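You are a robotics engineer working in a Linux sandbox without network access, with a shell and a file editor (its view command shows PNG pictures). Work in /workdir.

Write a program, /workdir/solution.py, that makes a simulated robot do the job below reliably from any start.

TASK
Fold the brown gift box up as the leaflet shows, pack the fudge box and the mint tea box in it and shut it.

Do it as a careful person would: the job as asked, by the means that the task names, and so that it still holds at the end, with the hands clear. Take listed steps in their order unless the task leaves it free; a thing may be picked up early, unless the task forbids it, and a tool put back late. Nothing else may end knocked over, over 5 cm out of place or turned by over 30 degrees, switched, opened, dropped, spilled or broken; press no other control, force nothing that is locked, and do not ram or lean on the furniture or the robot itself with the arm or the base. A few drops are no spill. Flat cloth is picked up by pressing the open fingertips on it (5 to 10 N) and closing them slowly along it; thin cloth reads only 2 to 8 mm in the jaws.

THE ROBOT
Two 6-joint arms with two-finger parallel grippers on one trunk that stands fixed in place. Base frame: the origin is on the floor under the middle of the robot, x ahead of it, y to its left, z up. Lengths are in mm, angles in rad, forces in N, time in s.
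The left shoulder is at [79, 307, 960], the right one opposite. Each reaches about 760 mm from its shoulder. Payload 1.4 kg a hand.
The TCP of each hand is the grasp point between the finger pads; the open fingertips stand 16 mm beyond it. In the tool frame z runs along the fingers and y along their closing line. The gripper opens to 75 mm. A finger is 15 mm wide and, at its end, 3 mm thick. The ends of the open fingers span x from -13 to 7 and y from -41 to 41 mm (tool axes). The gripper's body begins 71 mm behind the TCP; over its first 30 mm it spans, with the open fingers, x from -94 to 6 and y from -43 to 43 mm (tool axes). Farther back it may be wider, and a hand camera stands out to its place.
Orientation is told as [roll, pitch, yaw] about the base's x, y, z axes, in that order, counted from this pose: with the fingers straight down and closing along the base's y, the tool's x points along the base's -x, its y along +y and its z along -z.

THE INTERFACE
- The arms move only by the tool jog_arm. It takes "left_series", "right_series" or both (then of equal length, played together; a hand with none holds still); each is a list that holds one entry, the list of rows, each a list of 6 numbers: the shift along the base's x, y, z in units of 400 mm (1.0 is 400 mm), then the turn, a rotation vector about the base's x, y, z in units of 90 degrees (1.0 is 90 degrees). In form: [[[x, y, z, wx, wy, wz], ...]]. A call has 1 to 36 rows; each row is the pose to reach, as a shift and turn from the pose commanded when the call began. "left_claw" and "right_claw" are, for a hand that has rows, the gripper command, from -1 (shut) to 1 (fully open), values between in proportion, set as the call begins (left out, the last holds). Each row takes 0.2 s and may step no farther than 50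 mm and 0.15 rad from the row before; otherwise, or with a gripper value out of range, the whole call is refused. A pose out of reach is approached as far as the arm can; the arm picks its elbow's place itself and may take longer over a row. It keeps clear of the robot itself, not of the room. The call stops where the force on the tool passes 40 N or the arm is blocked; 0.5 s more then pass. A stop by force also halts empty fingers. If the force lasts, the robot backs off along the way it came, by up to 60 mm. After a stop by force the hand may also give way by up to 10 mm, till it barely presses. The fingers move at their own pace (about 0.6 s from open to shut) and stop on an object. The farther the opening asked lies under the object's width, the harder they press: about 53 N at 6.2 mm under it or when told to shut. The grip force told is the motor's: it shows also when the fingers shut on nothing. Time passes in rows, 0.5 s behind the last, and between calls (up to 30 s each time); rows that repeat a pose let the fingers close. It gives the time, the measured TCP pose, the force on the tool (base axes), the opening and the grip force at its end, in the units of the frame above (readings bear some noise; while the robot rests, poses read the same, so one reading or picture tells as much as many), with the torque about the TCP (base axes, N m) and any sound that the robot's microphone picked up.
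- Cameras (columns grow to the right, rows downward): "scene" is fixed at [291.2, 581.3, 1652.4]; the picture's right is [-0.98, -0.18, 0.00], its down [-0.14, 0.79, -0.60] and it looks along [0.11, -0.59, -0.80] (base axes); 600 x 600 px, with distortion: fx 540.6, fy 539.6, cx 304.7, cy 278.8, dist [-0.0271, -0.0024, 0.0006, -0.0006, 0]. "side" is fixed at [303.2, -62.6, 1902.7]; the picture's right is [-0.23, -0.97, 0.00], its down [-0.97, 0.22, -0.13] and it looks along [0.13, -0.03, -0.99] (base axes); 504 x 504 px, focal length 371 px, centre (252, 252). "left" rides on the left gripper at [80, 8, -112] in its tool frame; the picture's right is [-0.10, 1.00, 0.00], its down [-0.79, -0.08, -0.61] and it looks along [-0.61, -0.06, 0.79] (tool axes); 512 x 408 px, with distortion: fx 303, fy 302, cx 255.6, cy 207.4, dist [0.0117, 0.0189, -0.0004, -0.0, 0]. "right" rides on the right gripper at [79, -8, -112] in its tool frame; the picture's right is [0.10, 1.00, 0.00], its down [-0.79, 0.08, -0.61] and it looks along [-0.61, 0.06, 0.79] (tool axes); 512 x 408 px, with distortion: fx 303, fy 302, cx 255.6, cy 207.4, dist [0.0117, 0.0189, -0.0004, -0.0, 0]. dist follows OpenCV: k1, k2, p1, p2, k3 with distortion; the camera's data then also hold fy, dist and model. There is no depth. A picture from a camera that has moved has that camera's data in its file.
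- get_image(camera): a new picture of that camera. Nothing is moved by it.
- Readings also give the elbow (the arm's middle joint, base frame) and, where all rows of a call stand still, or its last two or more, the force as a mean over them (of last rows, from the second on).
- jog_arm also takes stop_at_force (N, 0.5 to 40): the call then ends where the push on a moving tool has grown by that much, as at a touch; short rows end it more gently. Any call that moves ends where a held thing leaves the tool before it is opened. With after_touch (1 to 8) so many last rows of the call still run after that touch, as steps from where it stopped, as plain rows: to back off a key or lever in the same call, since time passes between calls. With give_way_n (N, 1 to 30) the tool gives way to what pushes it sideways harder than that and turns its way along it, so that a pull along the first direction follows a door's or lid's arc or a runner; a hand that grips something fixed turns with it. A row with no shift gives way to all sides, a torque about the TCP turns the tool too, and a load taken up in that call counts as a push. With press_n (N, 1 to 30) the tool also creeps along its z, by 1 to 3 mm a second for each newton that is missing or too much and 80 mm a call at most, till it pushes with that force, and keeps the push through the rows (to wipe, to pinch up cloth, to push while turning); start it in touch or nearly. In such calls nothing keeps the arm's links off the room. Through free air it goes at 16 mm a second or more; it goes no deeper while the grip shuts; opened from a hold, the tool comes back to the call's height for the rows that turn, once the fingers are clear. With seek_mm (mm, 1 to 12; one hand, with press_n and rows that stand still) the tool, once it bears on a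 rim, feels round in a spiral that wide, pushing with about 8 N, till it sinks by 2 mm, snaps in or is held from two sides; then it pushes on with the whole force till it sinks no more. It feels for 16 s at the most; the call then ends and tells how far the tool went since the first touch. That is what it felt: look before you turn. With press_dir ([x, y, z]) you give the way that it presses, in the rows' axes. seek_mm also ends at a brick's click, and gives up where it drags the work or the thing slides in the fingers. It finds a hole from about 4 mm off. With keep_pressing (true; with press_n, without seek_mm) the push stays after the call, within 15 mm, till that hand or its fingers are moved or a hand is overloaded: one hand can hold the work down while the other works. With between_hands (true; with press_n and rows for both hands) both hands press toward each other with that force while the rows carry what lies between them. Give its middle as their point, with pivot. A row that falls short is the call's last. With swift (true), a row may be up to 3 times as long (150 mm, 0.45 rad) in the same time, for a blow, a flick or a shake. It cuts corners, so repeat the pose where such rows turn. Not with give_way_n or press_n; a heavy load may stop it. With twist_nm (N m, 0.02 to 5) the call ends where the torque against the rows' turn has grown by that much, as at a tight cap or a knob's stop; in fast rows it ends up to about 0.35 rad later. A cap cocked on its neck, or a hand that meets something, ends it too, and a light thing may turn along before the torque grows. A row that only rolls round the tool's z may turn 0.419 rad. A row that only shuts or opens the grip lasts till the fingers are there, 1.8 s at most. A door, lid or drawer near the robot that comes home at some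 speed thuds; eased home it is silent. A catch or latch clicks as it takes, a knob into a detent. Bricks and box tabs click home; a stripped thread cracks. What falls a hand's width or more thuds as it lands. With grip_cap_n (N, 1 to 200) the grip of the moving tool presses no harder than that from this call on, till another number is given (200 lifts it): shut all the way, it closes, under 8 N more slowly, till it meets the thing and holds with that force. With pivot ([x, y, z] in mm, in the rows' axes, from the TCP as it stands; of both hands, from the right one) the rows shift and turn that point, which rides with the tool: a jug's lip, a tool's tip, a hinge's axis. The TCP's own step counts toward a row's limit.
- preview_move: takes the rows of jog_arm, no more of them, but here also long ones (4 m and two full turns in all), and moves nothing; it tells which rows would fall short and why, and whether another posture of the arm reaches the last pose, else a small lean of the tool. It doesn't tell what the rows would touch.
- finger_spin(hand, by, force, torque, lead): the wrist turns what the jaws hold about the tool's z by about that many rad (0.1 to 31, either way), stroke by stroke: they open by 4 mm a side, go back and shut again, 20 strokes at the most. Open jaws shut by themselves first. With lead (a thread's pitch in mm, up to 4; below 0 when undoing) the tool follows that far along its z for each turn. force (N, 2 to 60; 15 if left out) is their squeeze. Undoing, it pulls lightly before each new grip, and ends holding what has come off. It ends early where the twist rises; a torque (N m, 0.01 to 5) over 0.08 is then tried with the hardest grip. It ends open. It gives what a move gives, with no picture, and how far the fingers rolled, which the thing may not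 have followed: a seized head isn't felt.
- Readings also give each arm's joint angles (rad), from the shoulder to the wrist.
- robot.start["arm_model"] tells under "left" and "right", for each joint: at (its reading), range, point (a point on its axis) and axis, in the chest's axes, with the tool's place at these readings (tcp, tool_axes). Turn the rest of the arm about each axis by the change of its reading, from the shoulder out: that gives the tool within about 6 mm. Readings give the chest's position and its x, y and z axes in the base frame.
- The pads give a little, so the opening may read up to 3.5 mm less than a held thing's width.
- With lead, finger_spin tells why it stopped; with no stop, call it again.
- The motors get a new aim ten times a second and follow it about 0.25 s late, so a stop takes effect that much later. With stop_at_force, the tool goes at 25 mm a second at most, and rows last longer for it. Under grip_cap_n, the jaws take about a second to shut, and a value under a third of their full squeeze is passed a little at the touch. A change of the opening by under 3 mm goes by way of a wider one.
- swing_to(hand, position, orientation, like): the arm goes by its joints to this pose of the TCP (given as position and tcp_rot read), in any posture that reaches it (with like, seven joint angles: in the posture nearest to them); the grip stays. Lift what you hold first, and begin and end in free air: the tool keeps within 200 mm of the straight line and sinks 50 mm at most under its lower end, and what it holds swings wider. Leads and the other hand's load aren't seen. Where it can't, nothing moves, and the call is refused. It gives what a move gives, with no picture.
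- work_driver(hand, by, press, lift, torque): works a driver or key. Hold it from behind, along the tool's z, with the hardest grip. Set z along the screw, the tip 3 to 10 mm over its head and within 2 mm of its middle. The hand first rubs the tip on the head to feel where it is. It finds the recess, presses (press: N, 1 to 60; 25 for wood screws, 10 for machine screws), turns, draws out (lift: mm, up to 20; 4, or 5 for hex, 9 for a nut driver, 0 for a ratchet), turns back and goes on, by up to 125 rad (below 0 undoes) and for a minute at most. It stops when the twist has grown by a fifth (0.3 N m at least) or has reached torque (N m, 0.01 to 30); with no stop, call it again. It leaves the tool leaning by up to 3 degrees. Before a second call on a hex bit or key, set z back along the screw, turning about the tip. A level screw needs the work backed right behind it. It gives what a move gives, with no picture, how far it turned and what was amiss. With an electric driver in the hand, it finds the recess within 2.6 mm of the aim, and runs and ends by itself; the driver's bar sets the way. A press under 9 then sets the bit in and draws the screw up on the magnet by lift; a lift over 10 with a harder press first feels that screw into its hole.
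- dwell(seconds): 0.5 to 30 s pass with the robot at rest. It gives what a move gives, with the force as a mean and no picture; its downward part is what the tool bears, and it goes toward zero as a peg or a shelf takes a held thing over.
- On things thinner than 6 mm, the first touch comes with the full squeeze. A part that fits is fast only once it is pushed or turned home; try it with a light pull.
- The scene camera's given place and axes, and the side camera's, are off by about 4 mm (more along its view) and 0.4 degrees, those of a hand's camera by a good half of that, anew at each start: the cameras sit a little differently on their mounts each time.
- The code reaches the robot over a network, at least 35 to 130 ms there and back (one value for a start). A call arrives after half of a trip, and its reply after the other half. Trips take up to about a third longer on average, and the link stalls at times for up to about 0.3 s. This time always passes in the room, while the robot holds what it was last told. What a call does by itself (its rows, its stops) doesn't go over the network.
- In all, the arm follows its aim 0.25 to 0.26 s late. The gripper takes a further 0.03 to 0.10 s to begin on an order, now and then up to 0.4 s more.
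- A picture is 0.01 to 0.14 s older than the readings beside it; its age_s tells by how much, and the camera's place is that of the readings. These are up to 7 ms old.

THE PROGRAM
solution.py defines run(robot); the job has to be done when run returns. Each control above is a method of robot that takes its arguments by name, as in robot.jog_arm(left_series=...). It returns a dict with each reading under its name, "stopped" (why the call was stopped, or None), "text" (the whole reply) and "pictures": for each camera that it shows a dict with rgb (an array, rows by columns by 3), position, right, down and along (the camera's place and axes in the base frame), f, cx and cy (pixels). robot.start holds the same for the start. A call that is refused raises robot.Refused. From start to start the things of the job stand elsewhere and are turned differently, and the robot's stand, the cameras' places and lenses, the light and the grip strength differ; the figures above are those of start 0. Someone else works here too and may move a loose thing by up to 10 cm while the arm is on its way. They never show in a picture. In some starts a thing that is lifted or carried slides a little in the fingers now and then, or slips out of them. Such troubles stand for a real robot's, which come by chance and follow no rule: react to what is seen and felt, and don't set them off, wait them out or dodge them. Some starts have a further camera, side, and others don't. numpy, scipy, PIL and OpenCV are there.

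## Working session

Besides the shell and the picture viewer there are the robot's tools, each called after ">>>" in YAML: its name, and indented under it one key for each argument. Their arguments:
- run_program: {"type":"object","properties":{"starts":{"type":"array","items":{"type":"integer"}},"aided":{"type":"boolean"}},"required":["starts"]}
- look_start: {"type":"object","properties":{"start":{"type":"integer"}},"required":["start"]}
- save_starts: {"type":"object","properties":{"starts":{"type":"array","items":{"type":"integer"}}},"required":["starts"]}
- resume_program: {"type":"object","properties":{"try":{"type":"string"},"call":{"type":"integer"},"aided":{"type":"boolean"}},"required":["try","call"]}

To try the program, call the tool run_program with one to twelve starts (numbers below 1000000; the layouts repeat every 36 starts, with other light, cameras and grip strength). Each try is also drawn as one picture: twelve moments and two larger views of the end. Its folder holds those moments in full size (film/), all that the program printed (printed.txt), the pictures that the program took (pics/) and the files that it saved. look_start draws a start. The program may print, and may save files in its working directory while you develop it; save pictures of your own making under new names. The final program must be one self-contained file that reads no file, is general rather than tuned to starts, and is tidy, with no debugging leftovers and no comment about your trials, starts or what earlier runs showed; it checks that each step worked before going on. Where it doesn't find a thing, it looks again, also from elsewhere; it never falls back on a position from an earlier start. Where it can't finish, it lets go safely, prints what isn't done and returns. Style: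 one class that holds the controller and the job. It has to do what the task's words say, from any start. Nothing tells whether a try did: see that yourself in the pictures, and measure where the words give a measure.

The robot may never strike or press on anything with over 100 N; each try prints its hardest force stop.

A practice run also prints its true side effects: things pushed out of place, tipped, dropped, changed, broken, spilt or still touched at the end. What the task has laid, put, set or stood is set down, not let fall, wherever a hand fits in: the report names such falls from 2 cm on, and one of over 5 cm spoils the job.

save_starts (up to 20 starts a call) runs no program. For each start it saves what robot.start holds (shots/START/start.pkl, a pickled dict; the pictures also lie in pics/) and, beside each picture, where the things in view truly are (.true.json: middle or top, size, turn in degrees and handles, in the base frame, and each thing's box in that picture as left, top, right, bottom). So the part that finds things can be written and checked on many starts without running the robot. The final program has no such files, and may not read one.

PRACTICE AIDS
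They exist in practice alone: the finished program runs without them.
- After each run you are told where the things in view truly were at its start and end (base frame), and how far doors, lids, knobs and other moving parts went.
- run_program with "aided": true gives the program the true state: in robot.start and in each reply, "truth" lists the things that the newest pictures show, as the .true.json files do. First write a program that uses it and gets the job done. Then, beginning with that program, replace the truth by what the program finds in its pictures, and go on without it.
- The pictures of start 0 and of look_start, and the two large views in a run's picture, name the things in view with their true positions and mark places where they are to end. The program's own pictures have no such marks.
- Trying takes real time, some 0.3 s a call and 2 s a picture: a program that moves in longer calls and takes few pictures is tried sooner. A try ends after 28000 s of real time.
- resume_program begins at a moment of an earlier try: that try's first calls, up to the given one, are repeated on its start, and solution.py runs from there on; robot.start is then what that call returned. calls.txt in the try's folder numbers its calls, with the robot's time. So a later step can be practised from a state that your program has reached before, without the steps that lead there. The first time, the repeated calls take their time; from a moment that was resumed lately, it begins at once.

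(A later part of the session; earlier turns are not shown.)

```bash
cd /workdir && cat src/a_head.py src/b_arm.py
```

```text
"""Folds a flat mailer box, packs two small boxes in it and shuts it.

The box's own frame has its origin on the table under the middle of the box's floor, u toward
the lid, v to the left and z up. Lengths are in mm, forces in N, hinge angles in degrees.
"""
import re
from contextlib import suppress
from copy import copy
from types import SimpleNamespace

import cv2
import numpy as np
from scipy.ndimage import map_coordinates
from scipy.spatial.transform import Rotation

HANDS = ('left', 'right')
SIDE = {'left': 1, 'right': -1}
OTHER = {'left': 'right', 'right': 'left'}
TABLE = 740.0
TRUNK = (810.0, 855.0)  # the heights between which the plate under the shoulders lies
FINGERTIP = 16.0
OPEN = 75.0
DOWN = np.array([0.0, 0.0, -1.0])

# The arms: joints in use, their stiffness (N mm / rad), the lag that their friction causes, and
# the play and the share of flex that lie between the motors and the links.
JOINTS = [0, 1, 3, 4, 5, 6]
STIFFNESS = np.array([80e3, 80e3, 80e3, 10e3, 10e3, 10e3])
FRICTION = np.radians([0.4, 1.25, 0.9, 0.8, 0.6, 0.7])
PLAY = np.radians([0.13, 0.02, 0.02, 0.12, 0.12, 0.25])
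FLEX = 0.07
# Spread of what the readings hide: joint offsets, sag, tool turn (degrees), tool and base shift.
HIDDEN = np.array([1, 1, 1, 2, 2, 2, 0.1, 1.5, 1.5, 2.5, 2.5, 0.5, 0.6, 0.6, 0.6, 2.5, 2.5, 2.5, 10, 10, 5])
# A finger's outline in the tool frame, from the fingertip: x, thickness, z.
FINGER = np.array([(7, 3, 0), (-8, 3, 0), (-42, 12, -40), (-66, 17, -57), (-94, 22, -66), (-94, 22, -87),
                   (7, 22, -87)], float)
ROCKED = 14.0  # how far the flat lid's weight tips the floor while only the front wall stands
LID_HINGE = np.array([66.3, 0.0, 66.5])
THROAT = np.array([7.0, 0.0, -78.0])  # the bar that spans the fingers' roots
APEX = (5.0, 2.1)  # the corner of a fingertip that its camera sees: x, and y beyond the pad

# Places of the left hand over the table (x, y, height, then out, ahead, yaw as in tool) for the first looks.
SURVEY = [(380, 280, 240, 0, 4, -90), (300, 300, 260, 25, 25, -30), (420, 160, 260, 10, 18, -70)]
PARK = (380, 345, 190, 12, 8, -80)
CALIBRATION = [(300, 200, 230, 20, 10, 0), (300, 130, 130, 0, 25, 0), (340, 150, 130, 35, 0, 0),
               (330, 170, 150, 45, 20, 20), (390, 250, 120, 55, 10, 0), (370, 130, 150, 10, 10, 50),
               (430, 170, 140, 10, 10, -45), (380, 210, 110, 25, 0, -90), (400, 150, 170, 0, 0, -110),
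               (320, 200, 190, 10, 0, -60)]

# Poses of the box (x, y, yaw): while its lid lies flat, while its sides are folded, and while it is shut.
FIRST_PLACES = np.array([(360, 40, 23), (355, 60, 30), (355, 95, 33)], float)
SIDES_PLACE = np.array([415.0, 0.0, 0.0])
LID_PLACE = np.array([400.0, 0.0, 0.0])
# Where the hands come low over the table beside the box: from and to x, from and to y.
LOW_WAYS = [(280, 490, 0, 375), (355, 435, -370, 0), (340, 480, -305, 0)]
# Where a fingertip may press on the blank to slide it.
SPOTS = [(0, 190), (0, -190), (95, 130), (95, -130), (-95, 130), (-95, -130), (190, 115), (190, -115), (200, 0), (-90, 0)]

CELL = 5.0
MAP_X, MAP_Y = np.meshgrid(np.arange(0, 1050, CELL), np.arange(-700, 700, CELL), indexing='ij')


def vec(*values):
    return np.array(values, float)


def unit(v):
    return np.asarray(v, float) / np.linalg.norm(v)


def expm(w):
    return Rotation.from_rotvec(w).as_matrix()


def logm(matrix):
    return Rotation.from_matrix(matrix).as_rotvec()


def turn(axis, degrees):
    return expm(np.eye(3)['xyz'.index(axis)] * np.radians(degrees))


def cos(degrees):
    return np.cos(np.radians(degrees))


def sin(degrees):
    return np.sin(np.radians(degrees))


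def tool(out=0, ahead=0, yaw=0):
    """A left hand's axes: fingers down, turned by yaw, then leaning back and out to its side."""
    return turn('x', -out) @ turn('y', -ahead) @ turn('z', yaw) @ np.diag([-1.0, 1.0, -1.0])


def blank_panels():
    """The blank's panels, parents first: name -> parent, point on the hinge, its axis, outline."""
    def both(half):
        return half + [(u, -v) for u, v in reversed(half)]

    panels = {
        'floor': (None, (64, 0), (0, 1), both([(-64, 103.3), (64, 103.3)])),
        'front wall': ('floor', (-64, 0), (0, 1),
                       both([(-64, 100), (-128.7, 100), (-128.7, 11), (-121, 8), (-117.7, 1)])),
        'back wall': ('floor', (64, 0), (0, -1), both([(64, 100), (129, 100)])),
        'lid': ('back wall', (129, 0), (0, -1), both([(129, 92), (253.3, 92)])),
        'tuck flap': ('lid', (253.3, 0), (0, -1), both([(253.3, 88), (293, 88), (303, 85.3), (310.3, 78), (313, 68)])),
    }
    ear = [(126, 100), (124, 135), (111, 160), (70, 160), (67, 157), (67, 100)]
    for hand, s in SIDE.items():
        for name, parent, hinge, outline in (
                ('front ear', 'front wall', 99.9, [(-u, v) for u, v in ear]),
                ('back ear', 'back wall', 99.9, ear),
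                ('outer wall', 'floor', 103.3, [(-65, 103.3), (-65, 168.3), (65, 168.3), (65, 103.3)]),
                ('wall top', hand + ' outer wall', 168.3, [(-62, 168.3), (-62, 175), (62, 175), (62, 168.3)]),
                ('inner wall', hand + ' wall top', 175,
                 [(-62, 175), (-58, 238), (-46, 238), (-44, 241), (-24, 241), (-22, 238), (22, 238), (24, 241),
                  (44, 241), (46, 238), (58, 238), (62, 175)]),
                ('lid wing', 'lid', 92.1,
                 [(130, 92), (133, 103), (141, 118), (155, 131), (184, 148), (227, 148), (247, 92)])):
            panels[f'{hand} {name}'] = (parent, (0, s * hinge), (s, 0), [(u, s * v) for u, v in outline])
    return panels


PANELS = blank_panels()
LEAFLET = (420, 193, 275)
ITEMS = {'fudge box': (110, 52, 20), 'mint tea box': (100, 55, 20)}
CORNERS = np.array([(x, y, z) for x in (-0.5, 0.5) for y in (-0.5, 0.5) for z in (0, 1)])


class GiftBoxPacker:
    """Drives the two arms, reads the cameras and does the job step by step."""

    def __init__(self, robot):
        self.robot = robot
        self.reading = robot.start
        self.fixed = {name: np.zeros(6) for name in robot.start['pictures'] if name not in HANDS}
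        self.tones = {}
        self.arms = {}
        for hand in HANDS:
            model, chest = robot.start['arm_model'][hand], np.array(robot.start['chest position'])
            axis = np.array(model['axis'])[JOINTS]
            axes = Rotation.from_matrix(np.array(model['tool_axes']).T).as_matrix()
            self.arms[hand] = SimpleNamespace(
                zero=np.array(model['at'])[JOINTS], limits=np.array(model['range'])[JOINTS],
                point=np.array(model['point'])[JOINTS] + chest, axis=axis / np.linalg.norm(axis, axis=1)[:, None],
                tip=np.array(model['tcp']) + chest + FINGERTIP * axes[:, 2], axes=axes,
                errors=np.zeros(len(HIDDEN)), doubt=np.diag(HIDDEN ** 2.0), camera_shift=np.zeros(3),
                lag=np.zeros(6), rise=0.0, bears=np.zeros(3))
            self.forget_command(hand)
        self.unsure = False
        self.clicks = 0
        self.box = np.zeros(3)
        self.angles = dict.fromkeys(PANELS, 0.0)
        self.table = None
        self.leaflet = None
        self.items = {}

    # ------------------------------------------------------------------ the arms

    def motors(self, hand):
        return np.array(self.reading[hand + '_joint angles'])[JOINTS]

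    def joints(self, hand):
        return self.motors(hand) - self.arms[hand].lag

    def gap(self, hand):
        return self.reading[hand + '_finger_gap']

    def forget_command(self, hand):
        """At the start and after a stop the robot is commanded to where it stands."""
        arm = self.arms[hand]
        axes = Rotation.from_euler('xyz', self.reading[hand + '_tcp_rot']).as_matrix() @ tool()
        arm.sent = np.array(self.reading[hand + '_position']), axes
        arm.aim, arm.heading, arm.side, arm.push = self.joints(hand), np.zeros(6), np.zeros(6), np.zeros(3)

    def chain(self, hand, q):
        """The fingertip, the tool's axes and the joints' axes and points, as the readings have them."""
        arm = self.arms[hand]
        rotation, shift, axis, point = np.eye(3), np.zeros(3), [], []
        for own_axis, own_point, step in zip(arm.axis, arm.point, expm(arm.axis * (q - arm.zero)[:, None])):
            axis.append(rotation @ own_axis)
            point.append(rotation @ own_point + shift)
            shift = shift + rotation @ (own_point - step @ own_point)
            rotation = rotation @ step
        return rotation @ arm.tip + shift, rotation @ arm.axes, np.array(axis), np.array(point)

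    def error_model(self, hand, q):
        """Also the Jacobian, and how each hidden error shifts and turns the fingertip."""
        tip, axes, axis, point = self.chain(hand, q)
        jacobian = np.r_[np.cross(axis, tip - point).T, axis.T]
        load = np.cross(axis, tip + axes @ vec(-44, 0, -126) - point)[:, 2] / 300
        none, degree = np.zeros((3, 3)), np.radians(1)
        effect = np.c_[degree * jacobian, degree * jacobian * load, np.r_[none, degree * axes], np.r_[axes, none],
                       np.r_[np.eye(3), none]]
        return tip, axes, jacobian, effect

    def true_pose(self, hand, q=None):
        tip, axes, jacobian, effect = self.error_model(hand, self.joints(hand) if q is None else q)
        error = effect @ self.arms[hand].errors
        return tip + error[:3], expm(error[3:]) @ axes, jacobian

    def solve(self, hand, tip, axes, q):
        """Joint angles near q that bring the true fingertip to this pose, or None."""
        scale = vec(300, 300, 300, 1, 1, 1)
        for _ in range(60):
            now, now_axes, jacobian = self.true_pose(hand, q)
            miss = np.r_[tip - now, logm(axes @ now_axes.T)] / scale
            if np.abs(miss).max() < 4e-4:
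                limits = self.arms[hand].limits
                return q if min((q - limits[:, 0]).min(), (limits[:, 1] - q).min()) > 0.025 else None
            jacobian = jacobian / scale[:, None]
            step = jacobian.T @ np.linalg.solve(jacobian @ jacobian.T + 1e-4 * np.eye(6), miss)
            q = q + step * min(1, 0.4 / np.abs(step).max())
        return None

    def posture(self, hand, tip, axes):
        """Joint angles for a pose, with the elbow up, whatever the arm's present ones are."""
        arm = self.arms[hand]
        wrist = tip + axes @ vec(-44, 0, -182) - arm.point[0]
        bearing = np.arctan2(wrist[1], wrist[0]) * np.sign(arm.axis[0, 2])
        for roll in (0, -1.3, 1.3):
            q = self.solve(hand, tip, axes, vec(bearing, 0.6, 1.6, 0.6, 1.57, roll))
            if q is not None:
                return q
        return None

    def move(self, ways, step=30.0, gaps=None, rest=0, **options):
        """Takes each hand along its way: poses of (fingertip, axes, push that it exerts there).

        A hand that holds the box down meanwhile leans against the other hand's sideways push.
        """
        ways = {hand: way if isinstance(way, list) else [way] for hand, way in ways.items()}
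        last = {hand: self.true_pose(hand, self.arms[hand].aim)[:2] + (self.arms[hand].push,) for hand in ways}
        paths = {hand: [] for hand in ways}
        for i in range(max(map(len, ways.values()))):
            goal = {hand: way[min(i, len(way) - 1)] for hand, way in ways.items()}
            change = {hand: (goal[hand][0] - tip, logm(goal[hand][1] @ axes.T), goal[hand][2] - push)
                      for hand, (tip, axes, push) in last.items()}
            count = max(int(np.linalg.norm(part) / size + 0.95) for parts in change.values()
                        for part, size in zip(parts, (step, min(0.12, step / 100), 4))) or 1
            for hand, (tip, axes, push) in last.items():
                shift, spin, more = change[hand]
                for share in np.arange(1, count + 1) / count:
                    q = self.solve(hand, tip + share * shift, expm(share * spin) @ axes,
                                   paths[hand][-1][0] if paths[hand] else self.arms[hand].aim)
                    if q is None:
                        raise RuntimeError(f'the {hand} arm cannot reach {(tip + share * shift).round()}')
                    paths[hand].append((q, push + share * more))
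            last = goal
        for hand in list(paths):
            holder = self.arms[OTHER[hand]]
            if OTHER[hand] not in paths and holder.push[2] < -10:
                paths[OTHER[hand]] = [(holder.aim, np.r_[-0.7 * push[:2], holder.push[2]]) for _, push in paths[hand]]
        self.play({hand: path + path[-1:] * rest for hand, path in paths.items()}, gaps, **options)

    def swing(self, goals, gaps=None):
        """Takes each hand to its pose through free air, by its joints."""
        ends = {hand: self.posture(hand, *goal[:2]) for hand, goal in goals.items()}
        for hand, q in ends.items():
            if q is None:
                raise RuntimeError(f'the {hand} arm cannot reach {goals[hand][0].round()}')
        count = int(max(np.abs(q - self.arms[hand].aim).max() for hand, q in ends.items()) / 0.1) + 2
        shares = (1 - np.cos(np.linspace(0, np.pi, count + 1)[1:])) / 2
        self.play({hand: [(self.arms[hand].aim + share * (q - self.arms[hand].aim), np.zeros(3)) for share in shares]
                   for hand, q in ends.items()}, gaps)

    def grip(self, gaps, rows=3, **options):
        self.play({hand: [(self.arms[hand].aim, self.arms[hand].push)] * rows for hand in gaps}, gaps, **options)

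    def wait(self, seconds):
        self.reading = self.robot.dwell(seconds=seconds)

    def renew_command(self):
        """After a stop the commanded poses are unsure: commands both hands, in free air, to where they are."""
        for hand in HANDS if self.unsure else ():
            self.forget_command(hand)
            self.reading = self.robot.swing_to(
                hand=hand, position=list(self.reading[hand + '_position']),
                orientation=list(self.reading[hand + '_tcp_rot']), like=list(self.reading[hand + '_joint angles']))
        self.unsure = False

    def play(self, paths, gaps=None, firm=True, tries=4, **options):
        """Plays joint paths, aiming beyond them by what the joints' friction and the push take away.

        A jolt, or card that slips between the fingers, ends a call; the rest of the paths is then played anew.
        """
        count = len(next(iter(paths.values())))
        poses = {hand: [self.arms[hand].sent] * (count + 1) for hand in HANDS}
        for hand, path in paths.items():
            arm, anchor = self.arms[hand], self.joints(hand)
            for i, (q, push) in enumerate(path):
                moves = np.abs(q - anchor) > np.radians(0.12)
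                arm.heading = np.where(moves, np.sign(q - anchor), arm.heading / 2)
                anchor, arm.side = np.where(moves, q, anchor), np.where(moves, arm.heading, arm.side)
                _, axes, jacobian = self.true_pose(hand, q)
                give = np.r_[push, np.cross(axes @ arm.bears, push)] @ jacobian / STIFFNESS
                arm.lag = arm.side * PLAY + FLEX * give
                tip, axes = self.chain(hand, q + arm.lag + arm.heading * FRICTION + give)[:2]
                poses[hand][i + 1] = tip - FINGERTIP * axes[:, 2], axes
                arm.aim, arm.push = q, push
        rows, sources = {hand: [] for hand in HANDS}, []
        for i in range(count):
            change = {hand: (way[i + 1][0] - way[i][0], logm(way[i + 1][1] @ way[i][1].T))
                      for hand, way in poses.items()}
            parts = 1 + int(max(max(np.linalg.norm(shift) / 48, np.linalg.norm(spin) / 0.145)
                                for shift, spin in change.values()))
            sources += [i] * parts
            for hand, (shift, spin) in change.items():
                rows[hand] += [(poses[hand][i][0] + share * shift, expm(share * spin) @ poses[hand][i][1])
                               for share in np.arange(1, parts + 1) / parts]
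        for hand, gap in (gaps or {}).items():
            options[hand + '_claw'] = float(np.clip(2 * gap / OPEN - 1, -1, 1))
        for first in range(0, len(sources), 36):
            series = {}
            for hand, arm in self.arms.items():
                batch = rows[hand][first:first + 36]
                series[hand + '_series'] = [[np.r_[(place - arm.sent[0]) / 400,
                                                   logm(axes @ arm.sent[1].T) / (np.pi / 2)].tolist()
                                             for place, axes in batch]]
                arm.sent = batch[-1]
            self.reading = self.robot.jog_arm(**series, **options)
            self.clicks += self.reading['text'].count('click')
            reason = self.reading['stopped'] or ('out of reach' if 'out of reach' in self.reading['text'] else None)
            if not reason:
                continue
            whole = {hand: paths.get(hand, [(arm.aim, arm.push)] * count) for hand, arm in self.arms.items()}
            for hand in HANDS:
                self.forget_command(hand)
            self.unsure = True
            if not firm:
                return
            row = re.search(r'row (\d+).*(left the tool|force on the tool|blocked)', reason)
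            done = sources[min(first + int(row[1]), len(sources) - 1)] if row else 0
            astray = {i: max(np.linalg.norm(self.true_pose(hand)[0] - self.true_pose(hand, path[i][0])[0])
                             for hand, path in whole.items()) for i in range(done, max(done - 4, -1), -1)}
            done = next((i for i in astray if astray[i] < 30), None)
            if not row or done is None or tries == 1:
                raise RuntimeError(f'the arms stopped: {reason}')
            ease = 0.75 if row[2] == 'blocked' else 1.0
            return self.play({hand: [(q, ease * push) for q, push in path[done:]] for hand, path in whole.items()},
                             tries=tries - 1, **options)

    def at(self, hand, tip, axes, push=(0, 0, 0), box=None):
        """A pose that is told in the box's frame for the left hand; the right hand's is its mirror image."""
        x, y, yaw = self.box if box is None else box
        mirror = np.diag([1.0, SIDE[hand], 1.0])
        frame = turn('z', yaw) @ mirror
        return vec(x, y, TABLE + self.arms[hand].rise) + frame @ tip, frame @ axes @ mirror, frame @ push

    def place_of(self, hand):
        """Where the fingertip is in the box's frame, told as for the left hand."""
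        origin, _, _ = self.at(hand, (0, 0, 0), np.eye(3))
        return turn('z', -self.box[2]) @ (self.true_pose(hand)[0] - origin) * vec(1, SIDE[hand], 1)
```

```bash
cd /workdir && cat src/e_fold.py
```

```text
    # ------------------------------------------------------------------ holding and moving the box

    def touch(self, hand, point, axes, way, push=(0, 0, 0), gap=0.0, box=None):
        """The pose in which the fingers' end, coming along this way, just meets a point."""
        corners = np.array([(x, s * (gap / 2 + 3), 0) for x in (-8, 6) for s in (1, -1)]) @ axes.T
        weights = np.exp(corners @ unit(way) / 1.5)
        return self.at(hand, point - weights @ corners / weights.sum(), axes, push, box)

    def pad(self, hand, point, axes, finger, push=(0, 0, 0), gap=OPEN):
        """The pose in which the end of one finger's pad is at a point; finger is 1 or -1 along the tool's y."""
        return self.at(hand, point - axes[:, 1] * finger * gap / 2, axes, push)

    def hold(self, hand, spot, axes, force=20.0, above=60):
        """Sets a shut hand on the card from above and leaves it pressing there."""
        def pose(height, push=0.0):
            return self.touch(hand, vec(*spot, 3) - axes[:, 2] * (height - 3), axes, DOWN, push * DOWN)

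        self.move({hand: [pose(above), pose(12)]}, gaps={hand: 0})
        self.move({hand: [pose(3), pose(3, force)]}, step=5)

    def feel_table(self, hand, pose):
        """Goes to a pose in which a finger should just touch the table, presses lightly and learns where it does."""
        tip, axes, _ = pose
        self.move({hand: [(tip + (0, 0, 10), axes, np.zeros(3)), pose, (tip, axes, 6 * DOWN)]}, step=12, rest=1)
        self.arms[hand].rise += np.clip(self.true_pose(hand)[0][2] - tip[2], -8, 8)
        self.trace(f'felt {self.arms[hand].rise:.1f}')

    def check_card(self, hand):
        if not 0.8 < self.gap(hand) < 8:
            raise RuntimeError(f'the {hand} hand has no card between its fingers')

    def check_way(self, hand, limit, trouble):
        """Checks that a fingertip has followed its way."""
        if np.linalg.norm(self.true_pose(hand)[0] - self.true_pose(hand, self.arms[hand].aim)[0]) > limit:
            raise RuntimeError(trouble)

    def lift(self, hand, height=60, **options):
        """Takes a hand straight up."""
        tip, axes, _ = self.true_pose(hand, self.arms[hand].aim)
        self.move({hand: [(tip, axes, np.zeros(3)), (tip + (0, 0, height), axes, np.zeros(3))]}, **options)

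    def drag(self, goal, force=7.0, above=60):
        """Slides the blank to a new pose under two fingertips."""
        def pose(hand, spot, box, height=3.0, push=0.0):
            point = turn('z', box[2]) @ vec(*spot, height) + (*box[:2], 0)
            return self.touch(hand, point * (1, SIDE[hand], 1), tool(22, 8, -75), DOWN, push * DOWN, box=np.zeros(3))

        def cost(hand, spot):
            x, y, _ = middle = (self.box + goal) / 2
            room = min(20, *(self.room(hand, pose(hand, spot, box)) for box in (self.box, goal)))
            return np.linalg.norm(pose(hand, spot, middle)[0][:2] - (max(x, 350), y + SIDE[hand] * 220)) - 8 * room

        def poses(*where):
            return {hand: pose(hand, spots[hand], *where) for hand in HANDS}

        def ways(*stages):
            return {hand: [stage[hand] for stage in stages] for hand in HANDS}

        flat = SPOTS[:2] if any(self.angles.values()) else SPOTS
        spots = {hand: min(flat, key=lambda spot: cost(hand, spot)) for hand in HANDS}
        self.move(ways(poses(self.box, above), poses(self.box, 12)), gaps=dict.fromkeys(HANDS, 0))
        self.move(ways(poses(self.box, 3), poses(self.box, 3, force)), step=5)
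        stages = []
        for before, box in zip(np.linspace(self.box, goal, 7), np.linspace(self.box, goal, 7)[1:]):
            start, stage = poses(before, 3), poses(box, 3, force)
            stages.append({hand: (tip, axes, push + 0.4 * force * (tip - start[hand][0]) / (np.linalg.norm(tip - start[hand][0]) + 1))
                           for hand, (tip, axes, push) in stage.items()})
        self.move(ways(*stages), step=12)
        for _ in range(3):
            misses = {hand: (tip - self.true_pose(hand)[0]) * (1, 1, 0) for hand, (tip, _, _) in stages[-1].items()}
            self.trace('drag')
            if max(map(np.linalg.norm, misses.values())) < 4:
                break
            self.move({hand: (self.true_pose(hand, self.arms[hand].aim)[0] + misses[hand], *stages[-1][hand][1:])
                       for hand in HANDS}, step=8, rest=1)
        self.move(ways(poses(goal, 3, force), poses(goal, 3), poses(goal, 15), poses(goal, above)), step=15)
        self.box = np.array(goal, float)

    # ------------------------------------------------------------------ folding

    def trace(self, tag):
        pass

    def pinch_up(self, hand, hinge, edge, axes, angle=50, press=21.0, above=60):
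        """Pinches a flat flap between its hinge and its free edge and rocks the hand, which bends the flap up."""
        hinge, edge = vec(*hinge, 3), vec(*edge, 3)
        along, width = unit(edge - hinge), np.linalg.norm(edge - hinge)
        foot = edge - (OPEN - 6) * along

        def pose(degrees, height=0.0, force=0.0, gap=OPEN):
            rock = expm(np.cross(along, -DOWN) * np.radians(degrees - tilt))
            return self.at(hand, foot + rock @ along * gap / 2 - height * DOWN, rock @ axes, force * DOWN)

        for tilt in (2.0, 2.8, 1.0, 2.0, 3.3, 0.3):
            self.move({hand: [pose(0, above), pose(0, 35)]}, gaps={hand: OPEN}, grip_cap_n=200)
            self.measure(by=hand)
            self.move({hand: [pose(0, 10), pose(0, 5), pose(0), pose(0, 0, press)]}, step=8, rest=1)
            self.grip({hand: 0}, rows=5, grip_cap_n=14)
            gap = self.gap(hand)
            self.trace('pinched')
            if gap > width - 4:
                self.move({hand: [pose(degrees, 0, press, gap) for degrees in np.linspace(0, angle, 9)[1:]]},
                          step=8, firm=False)
                self.trace('rocked')
            if self.gap(hand) > width - 8 and gap > width - 4:
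                self.move({hand: [pose(angle, 0, 4), pose(angle - 6, 0, 2), pose(angle - 12, 8), pose(angle - 25, above)]},
                          step=15, gaps={hand: OPEN}, grip_cap_n=200)
                self.renew_command()
                return
            self.lift(hand, 25, gaps={hand: self.gap(hand) + 4})
            self.renew_command()
        raise RuntimeError('a flap could not be lifted')

    def fold_front_wall(self):
        def pose(angle, pushing=True, offset=(0, 0, 0)):
            fold = turn('y', angle)
            radius = np.interp(angle, (20, 45, 70, 90), (61, 55, 52, 44))
            sink = np.interp(angle, (20, 45, 70, 85), (15, 10, 4, 0))
            force = np.interp(angle, (20, 50, 135, 146), (3.5, 4.5, 7, 10)) * pushing
            way = turn('y', max(angle, np.interp(angle, (20, 40), (90, 70))))[:, 2]
            return self.touch('right', vec(-64, 55, 1.5) + fold @ vec(-radius, 0, -1.5 - sink) + offset,
                              tool(28, np.interp(angle, (40, 130), (5, 25)), -90), way, force * way)

        holding = tool(33, -5, -90)
        self.move({'right': pose(20, False, (-12, 0, 90)), 'left': self.at('left', (38, 85, 80), holding)},
                  gaps=dict.fromkeys(HANDS, 0))
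        self.hold('left', (38, 35), holding, 18)
        self.measure('front wall', by='right')
        start = np.clip(self.angles['front wall'], 20, 45)
        self.move({'right': [pose(start, False, (-12, 0, z)) for z in (40, 0)]})
        for angles in ([start], np.linspace(start, 55, 5)[1:], (65, 75, 90), (100, 110, 120, 130, 138, 146)):
            self.move({'right': [pose(angle) for angle in angles]}, step=8, rest=1)
            self.trace(angles[-1])
            self.check_way('right', 28, 'the front wall does not give way')
        self.wait(6)
        self.move({'right': [pose(angle, False) for angle in (120, 100, 80, 70)] + [pose(70, False, (0, 0, 70))]}, step=15)
        self.lift('left', 90)
        self.angles.update({'front wall': 86, 'floor': ROCKED})

    def fold_back_wall(self):
        def gripping(angle, out=0.0, slant=26):
            fold = turn('y', -angle)
            ear = fold @ turn('x', np.interp(angle, (35, 70, 115, 160), (8, 0, 0, -22)))
            axes = ear @ turn('z', -slant) @ tool(90)
            return self.at('left', vec(64, 100, 1.5) + ear @ vec(42, 40 + out, 0), axes)

        def under(back, height):
            axes = turn('z', -26) @ turn('y', 4) @ tool(62)
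            return self.pad('left', vec(104 + back * sin(26), 140 + back * cos(26), height), axes, 1, gap=44)

        holding = tool(30, 10, -90)
        self.swing({'left': under(45, 60)}, {'left': 44})
        self.move({'right': self.at('right', (0, 100, 100), holding)}, gaps={'right': 0})
        self.hold('right', (15, 45), holding, 12)
        self.angles['floor'] = 0
        self.measure('back wall', 'left back ear')
        self.feel_table('left', under(42, 2.5))
        self.move({'left': [under(42, 9), under(30, 7.5), under(0, 8)]}, step=12)
        self.trace(14)
        self.move({'left': gripping(35)}, step=12, rest=3, gaps={'left': 0})
        self.trace(35)
        self.check_card('left')
        self.park('right')
        start, goal = self.box.copy(), vec(410, -45, 7)
        for angles in ((45, 55, 65, 75, 85, 95), (105, 115, 125), (135, 145, 152, 160)):
            way = []
            for angle in angles:
                self.box = start + np.clip((angle - 65) / 60, 0, 1) * (goal - start)
                way.append(gripping(angle))
            self.move({'left': way}, step=12, rest=1)
            self.trace(angle)
        self.wait(6)
        start, goal, way = self.box.copy(), vec(390, 0, 0), []
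        for angle in (145, 130, 110, 95, 88):
            self.box = start + np.clip((140 - angle) / 45, 0, 1) * (goal - start)
            way.append(gripping(angle))
        self.move({'left': way}, step=15)
        self.angles['back wall'] = 86
        self.grip({'left': 42})
        self.move({'left': [gripping(88, 30, 28), gripping(88, 60, 45)]})
        self.trace(75)

    def hold_front_wall(self, hand, place):
        """Grips the front wall from above, slides the box to this place and holds it down there."""
        axes = tool(33, 0, -90)

        def pose(back, press=0.0):
            return self.at(hand, vec(-65, 45, 35) - axes[:, 2] * back, axes, press * DOWN)

        self.move({hand: [pose(110), pose(55)]}, gaps={hand: 56})
        self.move({hand: pose(0)}, step=15)
        self.grip({hand: 0}, rows=4)
        self.check_card(hand)
        self.box = np.array(place, float)
        self.move({hand: [pose(0), pose(0, 11)]}, step=10)
        self.trace('held')

    def hold_back_ear(self, hand):
        """Grips a folded back ear lightly and presses it down on the floor, which stands the back wall upright."""
        def pose(wall, back=0.0, press=0.0):
            axes = tool(-2, 0.75 * wall - 37, 0)
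            return self.at(hand, vec(64, 100, 1.5) + turn('y', -wall) @ vec(37, 0, 48) - axes[:, 2] * back, axes, press * DOWN)

        self.move({hand: [pose(70, 100), pose(70, 50)]}, gaps={hand: 50})
        self.move({hand: pose(70)}, step=15)
        self.grip({hand: 0.6}, rows=4)
        self.trace('ear gripped')
        self.move({hand: [pose(82, 0, 2), pose(91, 0, 4), pose(91, 0, 16)]}, step=6, rest=1)
        self.trace('ear held')

    def let_go(self, hand, gap=45):
        """Ends a hand's push, opens it and draws it back along its fingers."""
        tip, axes, _ = self.true_pose(hand, self.arms[hand].aim)
        self.move({hand: (tip, axes, np.zeros(3))})
        self.grip({hand: gap}, rows=2)
        self.move({hand: (tip - 80 * axes[:, 2], axes, np.zeros(3))}, step=20)

    def sweep(self, hand, hinge, leans, force, far):
        """Sweeps a flap far inward about an upright hinge with a shut hand, so that it comes to rest square."""
        s = np.sign(hinge[0])

        def pose(angle, pushing=True, offset=(0, 0, 0)):
            axes = tool(*(np.interp(angle, (0, 90, 150), row) for row in leans))
            way = vec(-s * cos(angle), -sin(angle), 0)
            point = hinge + 44 * vec(-s * sin(angle), cos(angle), 0) - 1.5 * way + offset
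            point[2] = min(point[2], 160)
            return self.touch(hand, point, axes, way, pushing * np.interp(angle, (0, 150), (0, force)) * way)

        self.move({hand: [pose(-50, False, (0, 70, 90)), pose(-50, False, (0, 45, 25))]}, gaps={hand: 0})
        self.move({hand: [pose(angle) for angle in (-50, -25, 0, 25, 50, 75)]}, step=12)
        self.trace('half')
        self.move({hand: [pose(angle) for angle in np.linspace(95, far, 4)]}, step=10, rest=1)
        self.trace('far')
        self.wait(5)
        self.move({hand: [pose(angle, False) for angle in (125, 95, 65)] + [pose(65, False, (0, 50, 70))]}, step=15)
        self.trace('left')

    def fold_ear(self, hand, wall):
        if wall == 'back':
            self.sweep(hand, vec(65, 100, 24), ((45, 45, 45), (30, 33, 35), (20, 20, 34)), 2.2, 152)
        else:
            self.sweep(hand, vec(-65, 100, 24), ((28, 40, 42), (20, 12, -5), (-90, -85, -75)), 2.2, 152)
        self.angles[f'{hand} {wall} ear'] = 90

    def side_point(self, outer, roll, reach):
        """A point on the inner wall's outside, and the way into the card there; roll is the turn from the outer wall."""
        top, inner = outer + roll / 4, outer + roll
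        way = vec(0, -sin(inner), cos(inner))
        return vec(0, 103.3 + 65 * cos(outer) + 6.7 * cos(top) + reach * cos(inner),
                   1.5 + 65 * sin(outer) + 6.7 * sin(top) + reach * sin(inner)) - 1.5 * way, way

    def raise_side(self, hand):
        """Stands a side's outer wall up."""
        def pose(radius, angle, out, force=0.0):
            way = vec(0, -sin(angle), cos(angle))
            point = vec(0, 103.3 + radius * cos(angle), 1.5 + radius * sin(angle)) - 1.5 * way
            return self.touch(hand, point, tool(out, 25, 0), way, force * way)

        def low(v, z, out=55):
            return self.touch(hand, vec(0, v, z), tool(out, 25, 0), DOWN)

        self.move({hand: [low(265, 50), low(262, 25)]}, gaps={hand: 0})
        self.measure(hand + ' inner wall', by=hand)
        self.feel_table(hand, low(258, 0))
        self.move({hand: [low(258, 7), low(245, 6), low(222, 6)]}, step=10)
        self.move({hand: [pose(118, 10, 55), pose(117, 20, 55, 1), pose(115, 35, 52, 1), pose(113, 50, 48, 1),
                          pose(111, 62, 45, 1), pose(109, 74, 42, 1)]}, step=12, rest=4)
        self.trace('lifted')
        self.move({hand: [pose(110, 50, 48), pose(110, 28, 55), pose(100, 14, 55), pose(76, 16, 55)]}, step=15, rest=1)
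        self.trace('deep')
        self.move({hand: [pose(74, angle, 58 - angle / 5, 0.5 + angle / 60) for angle in (25, 40, 55, 70, 85, 98)]}, step=10, rest=1)
        self.trace('up')
        self.wait(5)
        self.move({hand: [pose(74, angle, 58 - angle / 5) for angle in (80, 60, 45)] + [pose(115, 48, 40)]}, step=20)
        self.trace('rests')
        self.angles[hand + ' outer wall'] = 50

    def roll_side(self, hand):
        """Rolls the inner wall over with one finger while the other backs the outer wall, and presses it home."""
        def pose(outer, roll, out, gap, back=0.0):
            point, way = self.side_point(outer, roll, 47)
            axes = tool(out, np.interp(roll, (60, 150), (28, 45)), 0)
            return self.pad(hand, point + (15, 0, 0) - (back + np.interp(roll, (30, 100), (3, 0))) * way, axes, -1, gap=gap)

        def backing(v, z, out):
            return self.pad(hand, vec(15, v, z), tool(out, 28, 0), 1, gap=66)

        if self.angles[hand + ' inner wall'] < 50:
            self.move({hand: pose(50, 21, 38, OPEN, 20)}, gaps={hand: OPEN})
            self.move({hand: [pose(50, 21, 38, OPEN), pose(90, 35, 32, OPEN), pose(92, 60, 30, OPEN)]}, step=10)
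        else:
            self.move({hand: backing(185, 60, 45)}, gaps={hand: 66})
            self.move({hand: [backing(150, 32, 45), backing(125, 40, 45), backing(105, 48, 42)]}, step=10)
        self.trace('roll 60')
        for roll, out, gap in (90, 26, 66), (120, 10, 50), (150, 0, 32), (170, 0, 17):
            self.move({hand: [pose(90, roll - 12, out + 4, gap), pose(90, roll, out, gap)]}, step=8, gaps={hand: gap}, rest=1)
            self.trace(f'roll {roll}')
            self.check_way(hand, 24 * (self.gap(hand) < gap + 8), 'the side wall does not roll over')
            self.angles.update({hand + ' wall top': 0.2 * roll, hand + ' inner wall': 0.45 * roll})

    def press_home(self, hand):
        """Presses a rolled side wall down with the gripper's throat, squeezing it lightly, till its tabs click in."""
        def astride(top, press=0.0):
            axes = tool(0, 45, 0)
            return self.at(hand, vec(-32, 100, top) - axes @ THROAT, axes, press * DOWN)

        self.clicks = 0
        self.move({hand: astride(76)}, gaps={hand: 9.3}, rest=2)
        self.box[1] += SIDE[hand] * (self.place_of(hand)[1] - 100)
        self.trace('loose')
        self.arms[hand].bears = THROAT
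        for press, gap in ((16, 9.3), (26, 9.3), (32, 9.3), (32, 8.6), (35, 8.0), (37, 9.3)):
            self.move({hand: astride(69, press)}, step=4, gaps={hand: gap}, rest=4)
            self.trace(f'press {press} {gap}')
            if self.clicks >= 2:
                break
        self.move({hand: astride(69)})
        self.arms[hand].bears = np.zeros(3)
        self.grip({hand: 30})
        self.lift(hand, 80)
        if self.clicks < 2:
            raise RuntimeError('its tabs did not click home')
        self.angles.update({'back wall': 88, 'front wall': 88, f'{hand} outer wall': 90, f'{hand} wall top': 80,
                            f'{hand} inner wall': 100})
        self.trace('free')
```

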